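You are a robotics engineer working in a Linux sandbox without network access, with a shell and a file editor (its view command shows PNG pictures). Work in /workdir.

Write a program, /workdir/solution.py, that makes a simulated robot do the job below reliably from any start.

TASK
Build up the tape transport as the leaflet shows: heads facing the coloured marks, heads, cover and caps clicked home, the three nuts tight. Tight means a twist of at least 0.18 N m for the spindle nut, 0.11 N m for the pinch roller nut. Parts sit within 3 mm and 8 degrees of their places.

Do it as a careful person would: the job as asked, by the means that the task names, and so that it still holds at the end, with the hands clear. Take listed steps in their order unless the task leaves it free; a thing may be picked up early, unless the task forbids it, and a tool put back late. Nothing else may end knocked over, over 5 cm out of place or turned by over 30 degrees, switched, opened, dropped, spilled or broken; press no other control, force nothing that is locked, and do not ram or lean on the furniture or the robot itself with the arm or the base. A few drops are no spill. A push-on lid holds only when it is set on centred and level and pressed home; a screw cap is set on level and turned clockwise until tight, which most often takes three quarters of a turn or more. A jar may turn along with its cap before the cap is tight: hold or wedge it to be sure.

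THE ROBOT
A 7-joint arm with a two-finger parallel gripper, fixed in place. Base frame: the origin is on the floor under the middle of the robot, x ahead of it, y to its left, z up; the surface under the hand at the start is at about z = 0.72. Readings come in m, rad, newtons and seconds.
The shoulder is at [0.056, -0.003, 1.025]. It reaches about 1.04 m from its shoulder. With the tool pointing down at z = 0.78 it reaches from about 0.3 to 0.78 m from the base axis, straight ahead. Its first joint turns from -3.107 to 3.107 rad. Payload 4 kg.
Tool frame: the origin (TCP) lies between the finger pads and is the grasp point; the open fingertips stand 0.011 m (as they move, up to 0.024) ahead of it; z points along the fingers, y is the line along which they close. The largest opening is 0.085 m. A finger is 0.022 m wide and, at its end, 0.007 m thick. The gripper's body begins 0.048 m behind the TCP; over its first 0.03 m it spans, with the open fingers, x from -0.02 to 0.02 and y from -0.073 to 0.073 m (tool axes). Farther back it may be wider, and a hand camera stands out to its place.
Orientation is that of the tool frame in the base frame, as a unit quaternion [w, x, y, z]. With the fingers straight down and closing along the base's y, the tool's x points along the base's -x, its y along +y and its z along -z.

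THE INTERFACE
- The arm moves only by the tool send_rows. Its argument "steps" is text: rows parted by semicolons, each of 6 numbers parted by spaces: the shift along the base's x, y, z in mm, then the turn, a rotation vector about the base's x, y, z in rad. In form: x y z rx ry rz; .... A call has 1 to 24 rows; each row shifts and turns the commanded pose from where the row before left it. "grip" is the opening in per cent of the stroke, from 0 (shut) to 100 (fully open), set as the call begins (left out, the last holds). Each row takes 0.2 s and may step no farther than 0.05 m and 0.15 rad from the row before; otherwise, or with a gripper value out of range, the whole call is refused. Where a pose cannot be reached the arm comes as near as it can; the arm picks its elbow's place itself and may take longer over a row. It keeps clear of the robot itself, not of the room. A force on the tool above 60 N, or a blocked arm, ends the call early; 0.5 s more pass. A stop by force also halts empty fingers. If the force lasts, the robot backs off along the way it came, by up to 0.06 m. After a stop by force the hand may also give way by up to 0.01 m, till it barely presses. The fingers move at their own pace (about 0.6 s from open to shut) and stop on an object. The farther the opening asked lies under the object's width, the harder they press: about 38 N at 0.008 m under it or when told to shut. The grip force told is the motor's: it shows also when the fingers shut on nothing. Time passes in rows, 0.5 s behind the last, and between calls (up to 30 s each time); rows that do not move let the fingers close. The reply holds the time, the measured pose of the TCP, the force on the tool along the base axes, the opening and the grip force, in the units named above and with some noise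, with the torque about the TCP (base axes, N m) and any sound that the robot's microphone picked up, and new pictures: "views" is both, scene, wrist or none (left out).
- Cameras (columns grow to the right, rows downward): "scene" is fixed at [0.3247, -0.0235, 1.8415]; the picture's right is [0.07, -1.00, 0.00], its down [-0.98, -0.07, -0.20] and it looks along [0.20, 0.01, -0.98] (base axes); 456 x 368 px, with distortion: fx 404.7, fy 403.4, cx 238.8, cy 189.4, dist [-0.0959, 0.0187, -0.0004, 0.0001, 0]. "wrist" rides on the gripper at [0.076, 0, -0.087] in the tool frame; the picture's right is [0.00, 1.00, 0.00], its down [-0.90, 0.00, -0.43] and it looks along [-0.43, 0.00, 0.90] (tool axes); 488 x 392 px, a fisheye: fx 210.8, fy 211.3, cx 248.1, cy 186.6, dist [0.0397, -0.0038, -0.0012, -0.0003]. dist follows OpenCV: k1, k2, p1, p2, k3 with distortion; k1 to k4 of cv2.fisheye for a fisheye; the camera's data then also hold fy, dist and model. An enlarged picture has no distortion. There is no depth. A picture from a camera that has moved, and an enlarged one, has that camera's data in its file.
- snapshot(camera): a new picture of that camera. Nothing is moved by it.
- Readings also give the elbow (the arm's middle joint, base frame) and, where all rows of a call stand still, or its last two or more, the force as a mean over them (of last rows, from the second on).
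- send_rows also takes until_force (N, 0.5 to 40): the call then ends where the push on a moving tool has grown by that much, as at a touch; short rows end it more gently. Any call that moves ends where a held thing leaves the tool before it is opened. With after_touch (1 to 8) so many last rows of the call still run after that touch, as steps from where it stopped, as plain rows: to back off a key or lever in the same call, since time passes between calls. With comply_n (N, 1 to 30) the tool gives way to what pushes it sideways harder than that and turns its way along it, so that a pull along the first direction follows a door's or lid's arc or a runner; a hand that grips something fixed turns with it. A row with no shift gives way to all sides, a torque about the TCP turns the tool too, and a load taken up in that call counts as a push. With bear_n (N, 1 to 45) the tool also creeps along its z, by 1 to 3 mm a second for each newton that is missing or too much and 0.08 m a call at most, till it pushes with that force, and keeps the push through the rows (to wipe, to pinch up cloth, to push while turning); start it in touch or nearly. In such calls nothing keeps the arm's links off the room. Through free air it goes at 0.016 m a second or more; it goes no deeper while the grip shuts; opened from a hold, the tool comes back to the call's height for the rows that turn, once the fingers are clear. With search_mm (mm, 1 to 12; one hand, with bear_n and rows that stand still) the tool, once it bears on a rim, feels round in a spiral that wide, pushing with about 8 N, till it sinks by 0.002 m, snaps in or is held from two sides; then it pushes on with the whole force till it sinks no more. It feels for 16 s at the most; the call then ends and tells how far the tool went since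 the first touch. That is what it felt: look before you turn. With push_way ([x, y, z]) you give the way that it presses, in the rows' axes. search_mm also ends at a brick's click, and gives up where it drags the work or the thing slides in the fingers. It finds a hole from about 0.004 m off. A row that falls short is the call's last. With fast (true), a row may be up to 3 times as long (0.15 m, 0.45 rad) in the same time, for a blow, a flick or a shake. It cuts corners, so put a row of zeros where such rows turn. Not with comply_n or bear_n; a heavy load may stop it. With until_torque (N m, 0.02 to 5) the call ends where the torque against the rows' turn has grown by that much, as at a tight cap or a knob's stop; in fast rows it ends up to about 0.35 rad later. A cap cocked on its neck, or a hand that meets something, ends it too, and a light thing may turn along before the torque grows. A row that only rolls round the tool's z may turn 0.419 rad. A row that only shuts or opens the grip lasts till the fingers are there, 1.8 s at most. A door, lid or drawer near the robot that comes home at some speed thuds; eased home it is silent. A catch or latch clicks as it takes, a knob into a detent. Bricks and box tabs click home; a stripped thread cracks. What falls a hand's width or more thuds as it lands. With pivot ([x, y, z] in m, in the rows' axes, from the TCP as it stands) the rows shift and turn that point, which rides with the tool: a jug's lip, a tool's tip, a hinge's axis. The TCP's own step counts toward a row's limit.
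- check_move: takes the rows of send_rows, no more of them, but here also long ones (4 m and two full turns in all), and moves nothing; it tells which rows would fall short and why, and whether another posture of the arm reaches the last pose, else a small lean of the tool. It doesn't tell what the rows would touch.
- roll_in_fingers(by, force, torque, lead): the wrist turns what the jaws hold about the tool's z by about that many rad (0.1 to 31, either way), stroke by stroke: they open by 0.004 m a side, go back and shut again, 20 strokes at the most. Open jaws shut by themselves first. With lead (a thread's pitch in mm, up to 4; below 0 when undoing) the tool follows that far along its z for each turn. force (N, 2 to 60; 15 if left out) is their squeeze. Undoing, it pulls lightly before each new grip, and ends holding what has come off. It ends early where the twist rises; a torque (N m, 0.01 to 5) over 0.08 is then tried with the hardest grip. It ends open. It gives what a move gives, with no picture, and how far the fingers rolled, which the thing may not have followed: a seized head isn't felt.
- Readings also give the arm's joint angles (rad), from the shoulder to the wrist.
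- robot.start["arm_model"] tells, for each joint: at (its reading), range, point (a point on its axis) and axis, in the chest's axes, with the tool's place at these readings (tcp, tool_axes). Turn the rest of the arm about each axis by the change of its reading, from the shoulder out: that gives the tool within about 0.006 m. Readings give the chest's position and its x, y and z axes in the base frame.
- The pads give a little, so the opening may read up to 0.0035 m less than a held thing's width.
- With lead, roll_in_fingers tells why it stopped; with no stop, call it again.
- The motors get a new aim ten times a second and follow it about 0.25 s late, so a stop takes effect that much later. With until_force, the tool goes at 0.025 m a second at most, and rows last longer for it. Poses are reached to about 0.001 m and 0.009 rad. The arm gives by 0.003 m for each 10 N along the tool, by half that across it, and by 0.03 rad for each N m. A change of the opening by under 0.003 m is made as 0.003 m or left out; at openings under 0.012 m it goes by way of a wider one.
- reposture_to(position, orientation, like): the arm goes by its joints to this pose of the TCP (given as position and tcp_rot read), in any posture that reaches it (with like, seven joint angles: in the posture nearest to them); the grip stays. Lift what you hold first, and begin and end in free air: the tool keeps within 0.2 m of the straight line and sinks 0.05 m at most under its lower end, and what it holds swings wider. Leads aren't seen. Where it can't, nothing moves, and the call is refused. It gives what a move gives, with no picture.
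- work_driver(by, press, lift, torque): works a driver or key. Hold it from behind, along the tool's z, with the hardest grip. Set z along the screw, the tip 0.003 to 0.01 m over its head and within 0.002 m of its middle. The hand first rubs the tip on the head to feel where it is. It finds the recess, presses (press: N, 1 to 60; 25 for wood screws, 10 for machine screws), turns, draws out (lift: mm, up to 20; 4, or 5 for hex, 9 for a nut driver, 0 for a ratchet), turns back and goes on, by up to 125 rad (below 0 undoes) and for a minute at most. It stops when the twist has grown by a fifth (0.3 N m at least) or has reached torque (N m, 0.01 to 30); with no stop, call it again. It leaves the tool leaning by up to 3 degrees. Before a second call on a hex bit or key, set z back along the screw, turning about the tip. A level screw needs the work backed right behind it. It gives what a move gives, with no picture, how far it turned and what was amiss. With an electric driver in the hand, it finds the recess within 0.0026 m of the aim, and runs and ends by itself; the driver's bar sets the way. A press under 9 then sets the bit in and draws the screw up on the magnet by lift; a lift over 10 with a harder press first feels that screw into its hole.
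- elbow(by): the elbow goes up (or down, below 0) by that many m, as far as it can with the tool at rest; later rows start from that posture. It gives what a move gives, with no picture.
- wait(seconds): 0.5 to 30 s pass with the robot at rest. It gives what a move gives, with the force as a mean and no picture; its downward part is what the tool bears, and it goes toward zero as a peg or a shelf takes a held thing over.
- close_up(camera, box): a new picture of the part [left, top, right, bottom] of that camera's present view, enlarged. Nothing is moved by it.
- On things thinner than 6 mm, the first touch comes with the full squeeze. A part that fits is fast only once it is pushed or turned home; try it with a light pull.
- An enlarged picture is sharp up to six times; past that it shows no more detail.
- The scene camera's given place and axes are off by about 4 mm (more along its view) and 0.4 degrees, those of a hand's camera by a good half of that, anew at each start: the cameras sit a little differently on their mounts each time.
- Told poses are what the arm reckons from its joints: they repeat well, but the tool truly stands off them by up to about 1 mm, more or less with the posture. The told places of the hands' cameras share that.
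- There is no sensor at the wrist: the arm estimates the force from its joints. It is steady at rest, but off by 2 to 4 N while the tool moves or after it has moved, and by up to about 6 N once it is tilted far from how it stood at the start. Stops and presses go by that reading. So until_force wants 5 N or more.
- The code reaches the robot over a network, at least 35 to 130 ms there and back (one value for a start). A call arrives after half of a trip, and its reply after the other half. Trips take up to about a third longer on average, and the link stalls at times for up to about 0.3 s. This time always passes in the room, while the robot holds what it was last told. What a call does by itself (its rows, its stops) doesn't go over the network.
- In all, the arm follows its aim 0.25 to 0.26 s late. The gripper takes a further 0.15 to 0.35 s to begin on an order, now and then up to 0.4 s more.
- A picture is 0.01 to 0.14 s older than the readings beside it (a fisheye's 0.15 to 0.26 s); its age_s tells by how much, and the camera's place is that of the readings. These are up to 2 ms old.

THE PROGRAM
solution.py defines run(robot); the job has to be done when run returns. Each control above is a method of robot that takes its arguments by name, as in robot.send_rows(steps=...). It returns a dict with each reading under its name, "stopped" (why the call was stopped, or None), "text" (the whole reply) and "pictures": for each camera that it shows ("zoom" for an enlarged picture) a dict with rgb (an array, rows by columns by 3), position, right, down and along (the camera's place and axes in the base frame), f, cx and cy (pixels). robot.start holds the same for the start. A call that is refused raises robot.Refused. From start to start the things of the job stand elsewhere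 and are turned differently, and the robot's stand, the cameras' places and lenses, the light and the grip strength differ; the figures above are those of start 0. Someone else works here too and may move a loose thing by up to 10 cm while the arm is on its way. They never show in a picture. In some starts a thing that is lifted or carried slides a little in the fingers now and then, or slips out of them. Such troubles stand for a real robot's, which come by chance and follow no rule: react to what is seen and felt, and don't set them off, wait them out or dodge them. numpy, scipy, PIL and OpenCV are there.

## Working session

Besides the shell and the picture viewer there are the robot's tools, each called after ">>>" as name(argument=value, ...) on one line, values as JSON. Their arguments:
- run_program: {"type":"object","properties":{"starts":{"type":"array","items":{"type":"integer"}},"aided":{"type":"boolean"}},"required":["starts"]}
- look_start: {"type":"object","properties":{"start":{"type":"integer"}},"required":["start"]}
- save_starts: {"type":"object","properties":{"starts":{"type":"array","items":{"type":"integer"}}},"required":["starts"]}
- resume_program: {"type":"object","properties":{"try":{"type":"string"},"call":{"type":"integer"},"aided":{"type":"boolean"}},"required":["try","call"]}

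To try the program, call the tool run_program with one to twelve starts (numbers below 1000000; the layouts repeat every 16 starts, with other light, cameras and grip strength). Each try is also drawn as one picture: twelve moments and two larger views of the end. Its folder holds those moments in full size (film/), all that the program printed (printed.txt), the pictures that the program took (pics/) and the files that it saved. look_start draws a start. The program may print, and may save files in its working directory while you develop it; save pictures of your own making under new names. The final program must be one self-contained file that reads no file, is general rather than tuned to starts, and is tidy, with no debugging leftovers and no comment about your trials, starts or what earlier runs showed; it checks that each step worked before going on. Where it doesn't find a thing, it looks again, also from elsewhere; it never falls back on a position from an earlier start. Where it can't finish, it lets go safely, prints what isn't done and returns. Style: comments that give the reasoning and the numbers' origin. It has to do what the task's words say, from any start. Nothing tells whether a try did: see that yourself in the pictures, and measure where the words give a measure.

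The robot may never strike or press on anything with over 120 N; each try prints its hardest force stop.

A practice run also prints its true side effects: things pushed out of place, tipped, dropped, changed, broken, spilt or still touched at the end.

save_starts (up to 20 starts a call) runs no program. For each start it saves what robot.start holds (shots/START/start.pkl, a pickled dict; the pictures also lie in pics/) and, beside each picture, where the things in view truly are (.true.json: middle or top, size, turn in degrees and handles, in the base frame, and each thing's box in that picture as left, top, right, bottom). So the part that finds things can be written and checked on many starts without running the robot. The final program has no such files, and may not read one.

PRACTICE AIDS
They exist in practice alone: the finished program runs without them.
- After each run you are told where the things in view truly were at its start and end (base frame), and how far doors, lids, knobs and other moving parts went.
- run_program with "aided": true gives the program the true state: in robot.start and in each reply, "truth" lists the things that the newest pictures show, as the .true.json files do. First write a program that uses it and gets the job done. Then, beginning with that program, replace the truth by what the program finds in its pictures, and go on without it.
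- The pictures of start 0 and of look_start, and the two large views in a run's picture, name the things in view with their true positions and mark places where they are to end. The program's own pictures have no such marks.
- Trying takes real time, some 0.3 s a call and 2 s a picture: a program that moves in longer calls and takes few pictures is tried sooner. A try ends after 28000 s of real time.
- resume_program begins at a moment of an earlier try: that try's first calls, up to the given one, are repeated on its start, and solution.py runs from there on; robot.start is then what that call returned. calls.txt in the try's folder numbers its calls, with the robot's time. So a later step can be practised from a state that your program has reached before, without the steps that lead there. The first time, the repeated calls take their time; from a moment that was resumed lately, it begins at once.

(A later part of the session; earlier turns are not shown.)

```bash
ls /tmp/bash_jobs.1000/aeb2f17dbe65; cat /tmp/bash_jobs.1000/aeb2f17dbe65/stdout | tail -60; cat /tmp/bash_jobs.1000/aeb2f17dbe65/stderr | tail; ps aux | grep python | head
```

```text
pid
stderr
stdout
waiter
agent     2792  0.0  0.0   4320  2672 ?        S    01:23   0:00 grep python
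```

```bash
cd /workdir/dev; wc -l *.py; cat m_geom.py m_view.py m_model.py
```

```text
    62 base.py
    20 collect.py
     4 data.py
   124 m_arm.py
   160 m_bench.py
   297 m_find.py
   105 m_fit.py
   167 m_geom.py
   159 m_kinds.py
   123 m_model.py
   154 m_plan.py
    93 m_view.py
    28 meas_deck.py
    10 meas_deck2.py
     5 meas_parts.py
    53 meas_parts2.py
    52 measure.py
    22 ortho.py
    15 sheet.py
    13 t_big.py
    27 t_cand.py
    36 t_class.py
    11 t_class2.py
    11 t_col.py
    12 t_cov.py
    16 t_crops.py
    17 t_deck.py
    23 t_edges.py
    21 t_find.py
    15 t_hand.py
    18 t_insp.py
    15 t_mosaic.py
    33 t_plan.py
    15 t_rob.py
    18 tap.py
  1954 total
import collections
import functools
import itertools

import numpy as np
import cv2
from scipy.spatial.transform import Rotation

MM = 0.001
UP = np.array([0.0, 0.0, 1.0])


# ---------------------------------------------------------------- geometry

def turn(vector):
    return Rotation.from_rotvec(vector).as_matrix()


def turn_vector(matrix):
    return Rotation.from_matrix(matrix).as_rotvec()


def unit(v):
    return v / np.maximum(np.linalg.norm(v, axis=-1, keepdims=True), 1e-12)


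def angle(a, b):
    return float(np.arccos(np.clip(unit(a) @ unit(b), -1, 1)))


def swing(a, b):
    """The least turn that takes direction a to direction b."""
    axis = np.cross(a, b)
    if np.linalg.norm(axis) < 1e-9:
        axis = np.cross(a, np.roll(a, 1) + [0.1, 0.2, 0.3])
    return turn(unit(axis) * angle(a, b))


class Pose:
    """A rigid placement: points go by R, then by p."""

    def __init__(self, R=np.eye(3), p=(0, 0, 0)):
        self.R, self.p = np.array(R, float), np.array(p, float)

    def __mul__(self, other):
        return Pose(self.R @ other.R, self(other.p))

    def __call__(self, points):
        return np.asarray(points) @ self.R.T + self.p

    def inverse(self):
        return Pose(self.R.T, -self.R.T @ self.p)

    def shifted(self, by):
        return Pose(self.R, self.p + by)

    def nudged(self, step):
        """Shifted by step[:3] and turned about its own origin by step[3:]."""
        return Pose(turn(step[3:]) @ self.R, self.p + step[:3])

    @property
    def z(self):
        return self.R[:, 2]


class Shape:
    """A thing as convex solids, which hide what is behind them, and the edges that show in a picture.

    It is described in mm and kept in m. Edges are sampled every `step` mm.
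    """

    def __init__(self, step=2.0):
        self.step = step
        self.points, self.tangents = np.zeros((0, 3)), np.zeros((0, 3))
        self.solids = []      # each: outward normals, offsets
        self.bounds = []      # each solid's least and greatest corner
        self.barrels = []     # x, y, radius, z from, z to: their outline depends on the view

    def add(self, points, tangents):
        self.points = np.vstack([self.points, points * MM])
        self.tangents = np.vstack([self.tangents, np.broadcast_to(tangents, points.shape)])

    def line(self, a, b):
        a, b = np.array(a, float), np.array(b, float)
        n = max(1, int(np.linalg.norm(b - a) / self.step + 0.23))
        self.add(a + np.outer((np.arange(n) + 0.5) / n, b - a), unit(b - a))

    def loop(self, corners):
        for a, b in zip(corners, np.roll(corners, 1, 0)):
            self.line(a, b)

    def rect(self, x0, x1, y0, y1, z):
        self.loop([(x0, y0, z), (x1, y0, z), (x1, y1, z), (x0, y1, z)])

    def ring(self, r, z, x=0, y=0):
        a = np.linspace(0, 2 * np.pi, max(8, int(2 * np.pi * r / self.step)), endpoint=False)
        self.add(np.c_[x + r * np.cos(a), y + r * np.sin(a), z + 0 * a], np.c_[-np.sin(a), np.cos(a), 0 * a])

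    def prism(self, outline, z0, z1):
        """A solid without edges over a convex, anticlockwise outline."""
        outline = np.array(outline, float)
        side = unit(np.roll(outline, -1, 0) - outline)
        normals = np.vstack([np.c_[side[:, 1], -side[:, 0], 0 * side[:, 0]], UP, -UP])
        offsets = np.r_[np.sum(normals[:-2, :2] * outline, 1), z1, -z0]
        self.solids.append((normals, offsets * MM))
        self.bounds.append((np.r_[outline.min(0), z0] * MM, np.r_[outline.max(0), z1] * MM))

    def block(self, x0, x1, y0, y1, z0, z1):
        self.prism([(x0, y0), (x1, y0), (x1, y1), (x0, y1)], z0, z1)

    def box(self, x0, x1, y0, y1, z0, z1):
        self.block(x0, x1, y0, y1, z0, z1)
        self.rect(x0, x1, y0, y1, z0)
        self.rect(x0, x1, y0, y1, z1)
        for x in (x0, x1):
            for y in (y0, y1):
                self.line((x, y, z0), (x, y, z1))

    def barrel(self, r, z0, z1, x=0, y=0, rings=(0, 1)):
        """An upright cylinder; rings tells which of its ends (0 lower, 1 upper) show as edges."""
        a = np.linspace(0, 2 * np.pi, 16, endpoint=False)
        self.prism(np.c_[x + r * np.cos(a), y + r * np.sin(a)], z0, z1)
        self.barrels.append(np.array([x, y, r, z0, z1]) * MM)
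        for end in rings:
            self.ring(r, (z0, z1)[end], x, y)

    def edges(self, eye):
        """All edge points and tangents for an eye at this place in the shape's frame."""
        points, tangents = [self.points], [self.tangents]
        for x, y, r, z0, z1 in self.barrels:
            n = max(1, int((z1 - z0) / (self.step * MM) + 0.23))
            z = z0 + (z1 - z0) * (np.arange(n) + 0.5) / n
            bearing = np.arctan2(eye[1] - y, eye[0] - x)
            half = np.arccos(min(1.0, r / max(np.hypot(eye[0] - x, eye[1] - y), 1e-9)))
            for a in (bearing - half, bearing + half):
                points.append(np.c_[x + r * np.cos(a) + 0 * z, y + r * np.sin(a) + 0 * z, z])
                tangents.append(np.tile(UP, (n, 1)))
        return np.vstack(points), np.vstack(tangents)

    def hides(self, points, eye, grow=-0.12 * MM):
        """Which of the points have one of the solids, grown by this much, between them and the eye."""
        hidden = np.zeros(len(points), bool)
        for normals, offsets in self.solids:
            here = points @ normals.T - offsets - grow
            rate = (normals @ eye - offsets - grow) - here
            at = -here / np.where(np.abs(rate) < 1e-12, 1e-12, rate)
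            enter = np.where(rate < 0, at, 0).max(1)
            leave = np.where(rate >= 0, at, 1).min(1)
            hidden |= np.maximum(enter, 0) < np.minimum(leave, 1)
        return hidden

    def gaps(self, centres, radii, limit):
        """For each set of balls (sets, balls, 3) its least gap to each solid, up to the limit; too small off a corner."""
        least = np.full((len(self.solids), len(centres)), limit)
        lowest, highest = (centres - radii[:, None]).min(1), (centres + radii[:, None]).max(1)
        for row, (normals, offsets), (low, high) in zip(least, self.solids, self.bounds):
            sets = np.flatnonzero(np.all((lowest < high + limit) & (highest > low - limit), 1))
            which, ball = np.nonzero(centres[sets, :, 2] - radii < high[2] + limit)
            points = centres[sets[which], ball]
            rough = np.linalg.norm(np.maximum(0, np.maximum(low - points, points - high)), axis=1)
            near = rough - radii[ball] < limit
            distance = (points[near] @ normals.T - offsets).max(1)
            np.minimum.at(row, sets[which[near]], np.where(distance > 0, np.maximum(distance, rough[near]), distance) - radii[ball[near]])
        return least

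    def gap(self, centres, radii):
        return self.gaps(centres[None], radii, 0.04).min()
from m_geom import *


# ---------------------------------------------------------------- pictures and fitting

def camera_pose(picture):
    """The told pose of a picture's camera: x right, y down, z along the view."""
    axes = np.array([picture["right"], picture["down"], picture["along"]], float).T
    return Pose(Rotation.from_matrix(axes).as_matrix(), picture["position"])


class View:
    """An enlarged (so undistorted) picture, its camera, and the things known to stand in the way."""

    def __init__(self, picture, camera, screens=()):
        self.rgb = np.ascontiguousarray(picture["rgb"])
        self.camera = camera
        self.f, self.centre = picture["f"], np.array([picture["cx"], picture["cy"]])
        self.screens = list(screens)
        self.tensors = {}

    def project(self, points):
        c = (points - self.camera.p) @ self.camera.R
        return c[..., :2] / np.maximum(c[..., 2:], 1e-3) * self.f + self.centre

    def rays(self, pixels):
        xy = (np.asarray(pixels, float) - self.centre) / self.f
        return unit(np.concatenate([xy, np.ones_like(xy[..., :1])], -1)) @ self.camera.R.T

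    def scale(self, point):
        """Pixels per metre at this point."""
        return self.f / max((point - self.camera.p) @ self.camera.z, 0.02)

    def shows(self, points, margin=3):
        uv = self.project(points)
        seen = np.all((uv > margin) & (uv < np.array(self.rgb.shape[1::-1]) - 1 - margin), 1)
        for shape, pose in self.screens:
            back = pose.inverse()
            seen[seen] = ~shape.hides(back(points[seen]), back(self.camera.p), 0.5 * MM)
        return seen

    def tensor(self, blur):
        """Colour gradients of the log picture (the hand's shadow scales brightness), as a double-angle vector."""
        if blur not in self.tensors:
            self.tensors[blur] = edge_tensor(np.log(self.rgb.astype(np.float32) + 12), blur)
        return self.tensors[blur]


def edge_tensor(image, blur):
    smooth = cv2.GaussianBlur(image, (0, 0), blur)
    gx, gy = (cv2.Sobel(smooth, cv2.CV_32F, dx, 1 - dx) * (blur / 3.2) for dx in (1, 0))
    return np.dstack([(gx * gx - gy * gy).mean(2), 2 * (gx * gy).mean(2)])


def sample(image, pixels):
    pixels = np.asarray(pixels, np.float32)
    flat = pixels.reshape(-1, 1, 2) if pixels.ndim == 2 else pixels
    out = cv2.remap(image, flat, None, cv2.INTER_LINEAR, borderMode=cv2.BORDER_REPLICATE)
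    return out.reshape(pixels.shape[:-1] + image.shape[2:])


def outline(shape, pose, view):
    """The edge points of a placed shape that this view shows: indices, places, pixels, normals in the picture."""
    eye = pose.inverse()(view.camera.p)
    points, tangents = shape.edges(eye)
    index = np.flatnonzero(~shape.hides(points, eye))
    index = index[view.shows(pose(points[index]))]
    world = pose(points[index])
    uv = view.project(world)
    along = view.project(world + 1e-4 * tangents[index] @ pose.R.T) - uv
    # An edge that points at the camera has no direction in the picture.
    keep = np.linalg.norm(along, axis=1) > 0.25e-4 * view.scale(pose.p)
    along = unit(along[keep])
    return index[keep], world[keep], uv[keep], np.c_[-along[:, 1], along[:, 0]]


def nearest_edges(view, uv, normal, reach):
    """For each point the offset (px) along its normal to the likeliest edge within reach, and that edge's quality."""
    blur = 1.2 if reach < 9 else 2.0
    s = np.arange(-np.ceil(reach) - 1, np.ceil(reach) + 2)
    grid = uv[:, None] + s[None, :, None] * normal[:, None]
    side = np.c_[normal[:, 1], -normal[:, 0]][:, None] * 2 * blur
    tensor = sum(sample(view.tensor(blur), grid + k * side) for k in (-1, 0, 1)) / 3
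    double = np.c_[normal[:, 0] ** 2 - normal[:, 1] ** 2, 2 * normal[:, 0] * normal[:, 1]]
    aligned = np.einsum("nsk,nk->ns", tensor, double)
    # The step in log brightness, less what runs more than some 20 degrees askew.
    step = np.sqrt(np.maximum(3 * aligned - 2 * np.linalg.norm(tensor, axis=2), 0))
    left, mid, right = step[:, :-2], step[:, 1:-1], step[:, 2:]
    quality = np.where((mid >= left) & (mid > right), mid ** 2 / (mid ** 2 + 0.05 ** 2), 0)
    best = np.argmax(quality * (1 + 0.15 * np.log(mid + 0.05)) * np.exp(-(s[1:-1] / reach) ** 2), 1)
    pick = (np.arange(len(uv)), best)
    fine = 0.5 * (left[pick] - right[pick]) / np.minimum(left[pick] - 2 * mid[pick] + right[pick], -1e-9)
    return s[1:-1][best] + np.clip(fine, -0.5, 0.5), quality[pick]
from m_view import *


# ---------------------------------------------------------------- the kit
# All sizes are in mm and were measured by fitting these outlines to close pictures.
# Deck frame: origin in the middle of its plate, x from the coloured marks to the reels, z up.

BLOCK_TOP = 8.0
SLOTS = {"erase head": (-56, 52), "record head": (-56, 22), "play head": (-56, -8)}
COVER_PLACE = (-56, 22)
GUIDE_POSTS = [(-50, 124), (-36, -126)]
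PINCH_POST = (-74, -70)
SPINDLES = [(52, 82), (52, -82)]
COLLAR_TOP = 3.5
GUIDE_TOP, PINCH_TOP, SPINDLE_TOP, PIN_TOP = 27.5, 29.0, 31.0, 22.0
BOARD_LEVEL, DESK_LEVEL = -40.0, -52.0
HOLDER = (98, 132, -346, -200)


def deck_shape():
    s = Shape(2.5)
    s.block(-105, 105, -150, 150, BOARD_LEVEL, 0)
    s.rect(22.8, 37.2, -18.15, 18.15, 0)
    for side in (-1, 1):
        s.block(-107, 107, *sorted((side * 150, side * 160)), BOARD_LEVEL, 1)
        s.line((-105, side * 150.1, 0.9), (105, side * 150.1, 0.9))
        s.barrel(3, BLOCK_TOP, PIN_TOP - 1, -56, 22 + side * 50.5, rings=())
        s.ring(1.9, PIN_TOP, -56, 22 + side * 50.5)
    s.block(-76, -36, -36, 80, 0, BLOCK_TOP)
    s.rect(-76, -36, -36, 80, BLOCK_TOP)
    for x, y in SLOTS.values():
        s.rect(x - 3.25, x + 3.25, y - 6.25, y + 6.25, BLOCK_TOP)
        s.rect(-88.13, -79.87, y - 12.2, y + 12.2, 0)
    for x, y in SPINDLES:
        s.ring(40.1, 0, x, y)
    posts = [(at, 8, 3, GUIDE_TOP) for at in GUIDE_POSTS] + [(at, 12, 4, SPINDLE_TOP) for at in SPINDLES]
    for at, collar, radius, top in posts + [(PINCH_POST, 9, 3, PINCH_TOP), ((-51, -70), 6, 3, 19.5)]:
        s.barrel(collar - 0.07, 0, 2.8, *at, rings=(0,))
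        s.barrel(radius, 2.8, top - 1, *at, rings=())
        s.ring(radius - 1.05, top, *at)
    return s


def board_shape():
    """The work board with its slotted head rest, in the deck's frame."""
    s = Shape(6)
    s.block(-120, 200, -380, 380, DESK_LEVEL, BOARD_LEVEL)
    s.rect(-120, 200, -380, 380, BOARD_LEVEL)
    s.block(*HOLDER, BOARD_LEVEL, BOARD_LEVEL + 10)
    s.rect(*HOLDER, BOARD_LEVEL + 10)
    return s


def ground(x, y):
    """The level of the plate, the board or the desk at these places (deck frame, m)."""
    def within(x0, x1, y0, y1):
        return (x > x0 * MM) & (x < x1 * MM) & (y > y0 * MM) & (y < y1 * MM)

    return MM * np.select([within(-76, -36, -36, 80), within(-106, 106, -160, 160), within(*HOLDER), within(-120, 200, -380, 380)],
                          [BLOCK_TOP, 0, BOARD_LEVEL + 10, BOARD_LEVEL], DESK_LEVEL)


def slab(*sides):
    s = Shape(8)
    s.box(*sides)
    return s


DECK, BOARD = deck_shape(), board_shape()
DESK = slab(-900, 900, -1500, 1500, DESK_LEVEL - 50, DESK_LEVEL)
LEAFLET = slab(0, 60, -205, 205, 0, 320)
LEAFLET_ON_DECK = Pose(turn([0, np.radians(35), 0]), np.array([220, 0, DESK_LEVEL]) * MM)


# ---------------------------------------------------------------- the hand

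PAD_HALF, PAD_THICK, PAD_LENGTH = 11 * MM, 8 * MM, 37.5 * MM
STROKE = 0.085


def tip_ahead(opening):
    """How far the fingertips stand ahead of the TCP: they swing on a link of 57.5 mm, 11 mm ahead when open."""
    return np.sqrt(0.0575 ** 2 - (opening / 2 - 0.0057) ** 2) - 0.033


def hand_balls(opening):
    """The hand as balls in the tool frame (x, y, z, radius), fine at the fingertips and coarse behind."""
    half, tip = opening / 2 / MM, tip_ahead(opening) / MM
    balls = []

    def bar(xs, a, b, radius, n):
        for x in xs:
            for y, z in np.linspace(a, b, n):
                balls.extend([(x, y, z, radius), (x, -y, z, radius)])

    for y in (half + 1, half + 4, half + 7):
        bar(np.linspace(-10, 10, 7), (y, tip - 1), (y, tip - 1), 1, 1)
    bar((-9, -3, 3, 9), (half + 2, tip - 4), (half + 2, tip - 36), 2, 9)
    bar((-9, -3, 3, 9), (half + 6, tip - 4), (half + 6, tip - 36), 2, 9)
    bar((-3, 3), (half + 8, tip - 22), (half + 25.5, tip - 51), 6, 6)
    bar((-13, 0, 13), (half + 7.5, tip - 44.5), (13.2, -77.5), 7, 7)
    knuckle = 0.8 * (1 - opening / STROKE)
    outer = (30.6 + 31.5 * np.cos(knuckle) + 4.1 * np.sin(knuckle), -83.5 + 31.5 * np.sin(knuckle) - 4.1 * np.cos(knuckle))
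    bar((-7, 7), (half + 25.5, tip - 51), outer, 8, 6)
    bar((0,), (20, -88), (45, -85), 20, 2)
    balls += [(0, 0, z, 45) for z in range(-115, -320, -25)]
    # The hand camera on its bracket, and the housing on the wrist above it.
    bar((82,), (10, -102), (10, -102), 22, 1)
    bar((55,), (8, -118), (8, -118), 18, 1)
    bar((66,), (22, -168), (22, -168), 28, 1)
    bar((-44,), (8, -98), (8, -118), 22, 2)
    return np.array(balls) * MM


def finger_shape(opening):
    """What the fingers hide from the hand's camera, in the tool frame."""
    s, half, tip = Shape(), opening / 2 / MM, tip_ahead(opening) / MM
    for side in (-1, 1):
        s.block(-11, 11, *sorted((side * (half + 0.5), side * (half + 8))), tip - 37.5, tip)
        s.block(-9, 9, *sorted((side * (half + 8), side * (half + 32))), tip - 60, tip - 15)
        s.block(-20, 20, *sorted((side * max(half - 14, 1), side * 73)), -85, tip - 39)
    s.block(-38, 38, -45, 45, -150, -66)
    return s
```

```bash
kill -- -$(cat /tmp/bash_jobs.1000/aeb2f17dbe65/pid); cd /workdir/dev; cat m_arm.py m_fit.py m_bench.py
```

```text
from m_model import *


# ---------------------------------------------------------------- the arm

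DOWN = np.diag([-1.0, 1.0, -1.0])
STILL = np.zeros(6)


class Setback(Exception):
    """A step didn't go as planned; the caller looks again and retries."""


class Arm:
    """Moves the tool and tells which poses it can take."""

    def __init__(self, robot):
        self.robot = robot
        model = robot.start["arm_model"]
        joints = np.array(model["point"])
        self.shoulder = np.array(robot.start["chest position"]) + joints[1] + [0, -joints[1][1], 0]
        self.upper, self.fore, self.hand = np.linalg.norm(np.diff([*joints[1:6:2], model["tcp"]], axis=0), axis=1)
        self.heard = ""
        self.note(robot.start)

    def note(self, reply):
        w, x, y, z = reply["tcp_rot"]
        self.reply = reply
        self.pose = Pose(Rotation.from_quat([x, y, z, w]).as_matrix(), reply["position"])
        self.opening = reply["gripper_width"]
        self.force = np.array(reply.get("mean force", reply["contact_force"]))
        self.heard += reply["text"]
        return reply

    def posture(self, position, direction):
        """For an elbow-up arm with the tool along this direction: the wrist's distance, its bend and its bending axis."""
        span = position - self.hand * direction - self.shoulder
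        distance = np.linalg.norm(span, axis=-1, keepdims=True)
        out = span / distance
        dip = np.arccos(np.clip((self.fore ** 2 + distance ** 2 - self.upper ** 2) / (2 * self.fore * distance), -1, 1))
        forearm = out * np.cos(dip) - unit(UP - out * out[..., 2:]) * np.sin(dip)
        bend = np.arccos(np.clip(np.sum(forearm * direction, -1), -1, 1))
        return distance[..., 0], bend, unit(np.cross(forearm, direction))

    def roll(self, R, position):
        """The last joint's angle in that posture."""
        axis = self.posture(position, R[..., 2])[2]
        return np.arctan2(np.sum(np.cross(axis, R[..., 1]) * R[..., 2], -1), -np.sum(axis * R[..., 1], -1))

    def reaches(self, R, position, spare=0.0):
        """Within reach, with the elbow and the wrist clear of their straight positions and stops (2.04 and 3.05 rad)."""
        distance, bend, _ = self.posture(position, R[..., 2])
        return ((distance < self.upper + self.fore - 0.012 - spare) & (distance > 0.27) & (bend > 0.4) & (bend < 1.9)
                & (np.abs(self.roll(R, position)) < 2.55))

    def joints(self, pose):
        """The seven joint angles of the elbow-up posture."""
        distance, bend, axis = self.posture(pose.p, pose.z)
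        out = unit(pose.p - self.hand * pose.z - self.shoulder)
        hinge = unit(np.cross(UP, out))
        rise = np.arccos(np.clip((self.upper ** 2 + distance ** 2 - self.fore ** 2) / (2 * self.upper * distance), -1, 1))
        forearm = turn(-axis * bend) @ pose.z
        shoulder = angle(UP, out) - rise
        return [np.arctan2(out[1], out[0]), shoulder, 0.0, angle(turn(hinge * shoulder) @ UP, forearm),
                np.arctan2(np.cross(axis, hinge) @ forearm, hinge @ axis), bend, self.roll(pose.R, pose.p)]

    def swivel(self):
        """How far the elbow has swung aside from its highest place."""
        out = unit(self.pose.p - self.hand * self.pose.z - self.shoulder)
        elbow = np.array(self.reply["elbow"]) - self.shoulder
        return angle(UP - out * out[2], elbow - out * (out @ elbow))

    def reposture(self, pose):
        """Goes by the joints to a pose high in free air, in the elbow-up posture that all plans assume."""
        x, y, z, w = Rotation.from_matrix(pose.R).as_quat()
        self.note(self.robot.reposture_to(position=pose.p.tolist(), orientation=[w, x, y, z],
                                          like=[float(a) for a in self.joints(pose)]))

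    def rows(self, rows, grip=None, **options):
        """Sends rows (m, rad) in as many calls as it takes, up to the first stop."""
        if grip is not None:
            options["grip"] = float(np.clip(100 * grip / STROKE, 0, 100))
        rows = np.array(rows) * [1000, 1000, 1000, 1, 1, 1]
        for first in range(0, len(rows), 24):
            steps = "; ".join(" ".join(f"{x:.5f}" for x in row) for row in rows[first:first + 24])
            if self.note(self.robot.send_rows(steps=steps, **options))["stopped"]:
                break
        return self.reply["stopped"]

    def rest(self, rows=2, **options):
        return self.rows([STILL] * rows, **options)

    def follow(self, poses, step=0.035, rest=0, **options):
        """Goes through the poses on straight lines."""
        rows, last = [], self.pose
        for pose in poses:
            row = np.r_[pose.p - last.p, turn_vector(pose.R @ last.R.T)]
            n = int(max(np.linalg.norm(row[:3]) / step, np.linalg.norm(row[3:]) / 0.145)) + 1
            rows += [row / n] * n
            last = pose
        return self.rows(rows + [STILL] * rest, **options)

    def settle(self, pose, within=0.4 * MM, tries=4):
        """The joints stick by about half a millimetre, so small errors are asked for again till they are gone."""
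        for _ in range(tries):
            if np.linalg.norm(pose.p - self.pose.p) < within and np.linalg.norm(turn_vector(pose.R @ self.pose.R.T)) < 0.012:
                break
            if self.follow([pose], rest=1):
                raise Setback("the hand was stopped while settling")

    def between(self, goal):
        """Poses from here to the goal that turn the last joint evenly, so that it never runs into its stop."""
        start = self.pose
        roll = self.roll(start.R, start.p)
        roll += 2 * np.pi * np.round((self.reply["joint angles"][6] - roll) / (2 * np.pi))
        end = self.roll(goal.R, goal.p)
        n = int(max(np.linalg.norm(goal.p - start.p) / 0.03, (abs(end - roll) + angle(start.z, goal.z)) / 0.135)) + 1
        poses = []
        for share in np.arange(1, n) / n:
            position = start.p + share * (goal.p - start.p)
            z = unit(start.z + share * (goal.z - start.z))
            y = -turn(-z * (roll + share * (end - roll))) @ self.posture(position, z)[2]
            poses.append(Pose(np.c_[np.cross(y, z), y, z], position))
        return poses + [goal]
from m_arm import *


def refine(shape, pose, views, reaches, trust=(0.01, 0.3)):
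    """Pulls a pose onto the edges in the views, searching within each of the reaches (m) in turn.

    trust is how far (m, rad) the first pose may be off; it holds what the pictures leave open.
    """
    first, hold = pose, np.repeat(trust, 3) ** -2.0 if len(trust) == 2 else np.array(trust) ** -2.0
    for reach in reaches:
        off = np.r_[pose.p - first.p, turn_vector(pose.R @ first.R.T)]
        H, g = np.diag(hold), -hold * off
        for view in views:
            J, miss, weight = edge_terms(shape, pose, view, reach)
            H += J.T @ (J * weight[:, None])
            g += J.T @ (miss * weight)
        pose = pose.nudged(np.linalg.solve(H, g))
    return pose


def edge_terms(shape, pose, view, reach):
    """How each edge point moves across its edge with a nudge of the pose, how far it is off (m), and its weight."""
    _, points, uv, normal = outline(shape, pose, view)
    if not len(points):
        return np.zeros((0, 6)), np.zeros(0), np.zeros(0)
    depth = (points - view.camera.p) @ view.camera.z
    reach_px = max(1.5, reach * view.f / depth.mean())
    offset, quality = nearest_edges(view, uv, normal, reach_px)
    across = np.c_[normal, -np.sum(normal * (uv - view.centre), 1) / view.f] @ view.camera.R.T
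    noise = 0.25 * MM + 0.5 * depth / view.f
    weight = quality / (1 + (offset / (0.4 * reach_px)) ** 2) / noise ** 2
    return np.c_[across, np.cross(points - pose.p, across)], offset * depth / view.f, weight


def support(shape, pose, view):
    """For each edge point that should show, how well (0 to 1) the picture has an edge there."""
    _, _, uv, normal = outline(shape, pose, view)
    if not len(uv):
        return np.zeros(0)
    slack = max(1.0, 0.45 * MM * view.scale(pose.p))
    offset, quality = nearest_edges(view, uv, normal, 1.5 * slack)
    return quality * np.exp(-(offset / slack) ** 2)


def plan_view(view, frame, xs, ys, level):
    """The picture laid onto a level of the frame (rows along x, columns along y), and where it shows that level."""
    grid = frame(np.stack(np.broadcast_arrays(xs[:, None], ys[None, :], level), -1))
    return sample(view.rgb, view.project(grid)), view.shows(grid.reshape(-1, 3)).reshape(grid.shape[:2])


def edge_field(rgb, blur=0.8, spread=0.7):
    """Edge directions with strengths levelled, so that a faint outline counts like a bright one."""
    tensor = edge_tensor(np.log(rgb.astype(np.float32) + 12), blur)
    return cv2.GaussianBlur(tensor / (np.linalg.norm(tensor, axis=2, keepdims=True) + 0.06 ** 2), (0, 0), spread)


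def stencil(cells, normal, size):
    """Edge points (in cells, as column and row) drawn as a field like edge_field's."""
    field = np.zeros((size, size, 2), np.float32)
    column, row = np.clip(np.round(cells).astype(int), 0, size - 1).T
    np.add.at(field, (row, column), np.c_[normal[:, 0] ** 2 - normal[:, 1] ** 2, 2 * normal[:, 0] * normal[:, 1]])
    return field


def spot_deck(view, level):
    """The deck's pose from one wide view, trying every turn of its flat markings at this level."""
    cell, half = 3 * MM, 65
    middle = view.camera.p
    xs, ys = (middle[k] + np.arange(-170, 171) * cell for k in (0, 1))
    rgb, seen = plan_view(view, Pose(), xs, ys, level)
    field = edge_field(rgb) * seen[..., None].astype(np.float32)
    flat = DECK.points[:, 2] < 10 * MM
    found = []
    for yaw in np.radians(np.arange(0, 360, 2)):
        R = turn(UP * yaw)
        points, along = DECK.points[flat] @ R.T, DECK.tangents[flat] @ R.T
        match = cv2.matchTemplate(field, stencil(points[:, 1::-1] / cell + half, along[:, :2] * [-1, 1], 2 * half + 1),
                                  cv2.TM_CCORR)
        _, best, _, (column, row) = cv2.minMaxLoc(match)
        found.append((best, Pose(R, (xs[row + half], ys[column + half], level))))
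    return refine(DECK, max(found, key=lambda f: f[0])[1], [view], np.array([6, 4, 3, 2]) * MM, (0.01,) * 3 + (1e-3, 1e-3, 0.1))


def fit_mount(views, deck, reaches):
    """The deck's pose, and how the hand camera truly sits against its told pose, from views with varied hand poses.

    Each view also has six unknowns of its own, as the told poses are off by some tenths of a millimetre.
    """
    told, mount, own = [view.camera for view in views], Pose(), np.zeros((len(views), 6))
    spread = np.r_[[0.02] * 3, [0.05] * 3, [0.005] * 3, [0.01] * 3, np.tile([0.3 * MM] * 3 + [5e-4] * 3, len(views))]
    for reach in reaches:
        H, g = np.diag(spread ** -2.0), -np.r_[np.zeros(12), own.ravel()] / spread ** 2
        for i, view in enumerate(views):
            view.camera = (told[i] * mount).nudged(own[i])
            J, miss, weight = edge_terms(DECK, deck, view, reach)
            by_camera = -np.c_[J[:, :3], J[:, 3:] + np.cross(deck.p - view.camera.p, J[:, :3])]
            full = np.zeros((len(J), len(g)))
            full[:, :6], full[:, 12 + 6 * i:18 + 6 * i] = J, by_camera
            full[:, 6:12] = np.c_[by_camera[:, :3] @ told[i].R, by_camera[:, 3:] @ told[i].R]
            H += full.T @ (full * weight[:, None])
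            g += full.T @ (miss * weight)
        step = np.linalg.solve(H, g)
        deck, mount = deck.nudged(step[:6]), mount.nudged(step[6:12])
        own += step[12:].reshape(-1, 6)
    return deck, mount
from m_fit import *


# ---------------------------------------------------------------- the bench: what stands where, moving and looking

def facing(yaw, lean=(0, 0, 0)):
    """The tool pointing down, turned by yaw and then leant by a rotation vector."""
    return turn(lean) @ turn(UP * yaw) @ DOWN


class Bench:
    def __init__(self, robot):
        self.robot, self.arm = robot, Arm(robot)
        self.lens = robot.start["pictures"]["wrist"]
        self.told_camera = self.arm.pose.inverse() * camera_pose(self.lens)
        self.mount = Pose()
        self.deck = None
        self.parts = []
        self.cords = np.zeros((0, 3))
        self.white = None

    # -- room to move

    def fixtures(self):
        if self.deck is None:
            return []
        return [(DESK, self.deck), (BOARD, self.deck), (DECK, self.deck), (LEAFLET, self.deck * LEAFLET_ON_DECK)]

    def obstacles(self, but=None):
        return self.fixtures() + [(part.kind.shape, part.pose) for part in self.parts if part is not but]

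    def clearance(self, balls, pose, obstacles):
        """The least gap between the balls, placed at this pose, and the obstacles."""
        centres, gap = pose(balls[:, :3]), 1.0
        for shape, place in obstacles:
            gap = min(gap, shape.gap((centres - place.p) @ place.R, balls[:, 3]))
        return gap

    def travel(self, goal, grip=None, load=None, but=None, rest=1):
        """Goes to a pose in free air, rising over what is in the way by no more than it takes."""
        arm = self.arm
        balls = hand_balls(arm.opening if grip is None else max(grip, arm.opening))
        balls = balls if load is None else np.vstack([balls, load])
        obstacles = self.obstacles(but)
        poses = [arm.pose] + arm.between(goal)
        ends = [self.clearance(balls, pose, obstacles) for pose in (poses[0], poses[-1])]
        lifts = []
        for pose in poses:
            # Loose things stand up to 30 mm high and may have been moved, so the middle of a way is kept above that.
            away = [np.linalg.norm(pose.p - end.p) + 0.1 * np.linalg.norm(turn_vector(pose.R @ end.R.T))
                    for end in (poses[0], poses[-1])]
            wanted = min(0.014, *(gap - MM + 0.3 * d for gap, d in zip(ends, away)))
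            lift = 0.0
            if self.deck is not None:
                lowest = np.min(pose(balls[:, :3])[:, 2] - balls[:, 3])
                lift = np.clip(self.deck.p[2] - 0.004 - lowest, 0, min(away))
            while lift < 0.2 and self.clearance(balls, pose.shifted(UP * lift), obstacles) < wanted:
                lift += 0.006
            lifts.append(lift)
        padded = np.r_[0, lifts, 0]
        lifts = np.max([padded[:-2], padded[1:-1], padded[2:]], 0)
        way = [pose.shifted(UP * lift) for pose, lift in zip(poses, lifts)]
        stopped = arm.follow(way[0 if lifts[0] > 0 else 1:] + ([goal] if lifts[-1] > 0 else []), 0.045, rest, grip=grip)
        if stopped or np.linalg.norm(arm.pose.p - goal.p) > 0.012:
            raise Setback(f"the hand didn't arrive ({stopped})")
        if arm.swivel() > 0.4:
            arm.note(self.robot.elbow(by=0.3))

    # -- looking

    def look(self, point, radius):
        """An enlarged picture from the hand's camera of what lies within the radius of a point."""
        lens = self.lens
        c = (self.arm.pose * self.told_camera).inverse()(point)
        corners = (c[:2] + radius * np.array([[-1, -1], [1, -1], [1, 1], [-1, 1]])) / max(c[2], 0.03)
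        r = np.linalg.norm(corners, axis=1, keepdims=True)
        theta = np.arctan(r)
        bent = theta * (1 + sum(k * theta ** (2 * i + 2) for i, k in enumerate(lens["dist"][:4])))
        uv = corners / r * bent * [lens["f"], lens["fy"]] + [lens["cx"], lens["cy"]]
        uv = np.clip(uv, 0, lens["rgb"].shape[1::-1])
        box = [int(v) for v in np.r_[np.floor(uv.min(0)), np.ceil(uv.max(0))]]
        picture = self.robot.close_up(camera="wrist", box=box)["pictures"]["zoom"]
        told = camera_pose(picture)
        view = View(picture, told * self.mount)
        view.tool = told * self.told_camera.inverse()
        view.screens = [(finger_shape(self.arm.opening), view.tool)]
        return view

    def vantage(self, point, eye, within=0.45):
        """A hand pose that has the camera at the eye and the point in free view within this angle of its axis, or None."""
        arm, outward = self.arm, unit(np.cross(eye, UP))
        turns = np.array([facing(yaw, outward * lean) for lean in np.radians([0, 15, 30, 45, -15])
                          for yaw in np.radians(np.arange(0, 360, 15))])
        places = eye - turns @ self.told_camera.p
        sight = unit(point - eye) @ turns
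        # The fingers come into view 25 degrees from the tool's axis, on the side away from the camera.
        fine = arm.reaches(turns, places, 0.005) & (sight @ self.told_camera.z > np.cos(within)) & (sight[:, 0] > -0.35)
        cost = np.abs(arm.roll(turns, places) - arm.reply["joint angles"][6]) + 2 * np.linalg.norm(turns[:, :, 2] - arm.pose.z, axis=1)
        balls, obstacles = hand_balls(STROKE), self.obstacles()
        for i in sorted(np.flatnonzero(fine), key=lambda i: cost[i])[:12]:
            if self.clearance(balls, Pose(turns[i], places[i]), obstacles) > 0.02:
                return Pose(turns[i], places[i])
        return None

    def look_from(self, point, offset, radius, grip=None):
        """Looks at a point from this offset, or from as near to it as the arm gets."""
        inward = -unit(point * [1, 1, 0])
        for pull in sorted(np.arange(-0.14, 0.3, 0.02), key=abs):
            pose = self.vantage(point, point + offset + pull * inward, 0.6)
            if pose is not None:
                self.travel(pose, grip, rest=2)
                view = self.look(point, radius)
                view.screens += self.fixtures()[2:]
                return view
        raise Setback("no place to look from")

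    def find_deck(self):
        """Finds the deck from high up, then measures it and the camera's mount from five hand poses."""
        self.arm.reposture(Pose(facing(np.pi / 2), (0.5, 0, 1.03)))
        level = 0.772   # the desk is told to be at about 0.72; the plate lies 52 mm above it
        for y in (0.05, 0.3, -0.2):
            view = self.look_from(np.array([0.55, y, level]), np.array([-0.03, 0, 0.36]), 0.33, STROKE)
            deck = spot_deck(view, level)
            if support(DECK, deck, view).mean() > 0.4:
                break
        else:
            raise Setback("the deck isn't in sight")
        self.deck, views = deck, []
        middle = deck(np.array([-25, 0, 0]) * MM)
        bearing = np.arctan2(middle[1], middle[0])
        # Half turns of the hand show the mount's error across the tool, opposite leans its error along it.
        for yaw, lean in np.radians([(90, -20), (90, 25), (180, 5), (270, 25), (270, -20)]):
            R = facing(bearing + yaw) @ turn([0, lean, 0])
            sight = R @ unit(self.told_camera.z + [0.2, 0, 0])
            self.travel(Pose(R, middle - 0.22 * sight - R @ self.told_camera.p), STROKE, rest=3)
            views.append(self.look(middle, 0.115))
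        deck, self.mount = fit_mount(views, deck, np.array([9, 9, 8, 7, 6, 5, 4, 3, 2, 1.5, 1, 0.7, 0.5, 0.5]) * MM)
        if min(support(DECK, deck, view).mean() for view in views) < 0.5:
            raise Setback("the deck doesn't match its pictures")
        self.deck = Pose(swing(deck.z, UP) @ deck.R, deck.p)
        plate = deck(np.array([(x, y, 0) for x in (-20, -10, 0, 10) for y in (-20, 0, 20)]) * MM)
        self.white = np.median(np.vstack([sample(view.rgb, view.project(plate)) for view in views]), 0)

    def overview(self, stations):
        """Views from above of the desk around these places (deck frame, mm)."""
        return [self.look_from(self.deck(np.array([x, y, BOARD_LEVEL]) * MM), np.array([-0.02, 0, 0.33]), 0.19, 0.012)
                for x, y in stations]

    def close_views(self, point, radius):
        """Three views of a thing, from directions some 30 degrees apart."""
        out = unit(point * [1, 1, 0])
        side = np.cross(UP, out)
        height = 0.17 + radius
        offsets = [height * (UP + 0.3 * side - 0.1 * out), height * (UP - 0.5 * out), height * (UP - 0.3 * side - 0.1 * out)]
        if (self.arm.pose.p - point) @ side < 0:
            offsets.reverse()
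        return [self.look_from(point, offset, radius + 0.025, 0.06) for offset in offsets]


STATIONS = [(x, y) for k, y in enumerate(range(-400, 401, 200)) for x in (-200, -20, 160)[::(-1) ** k]]
```

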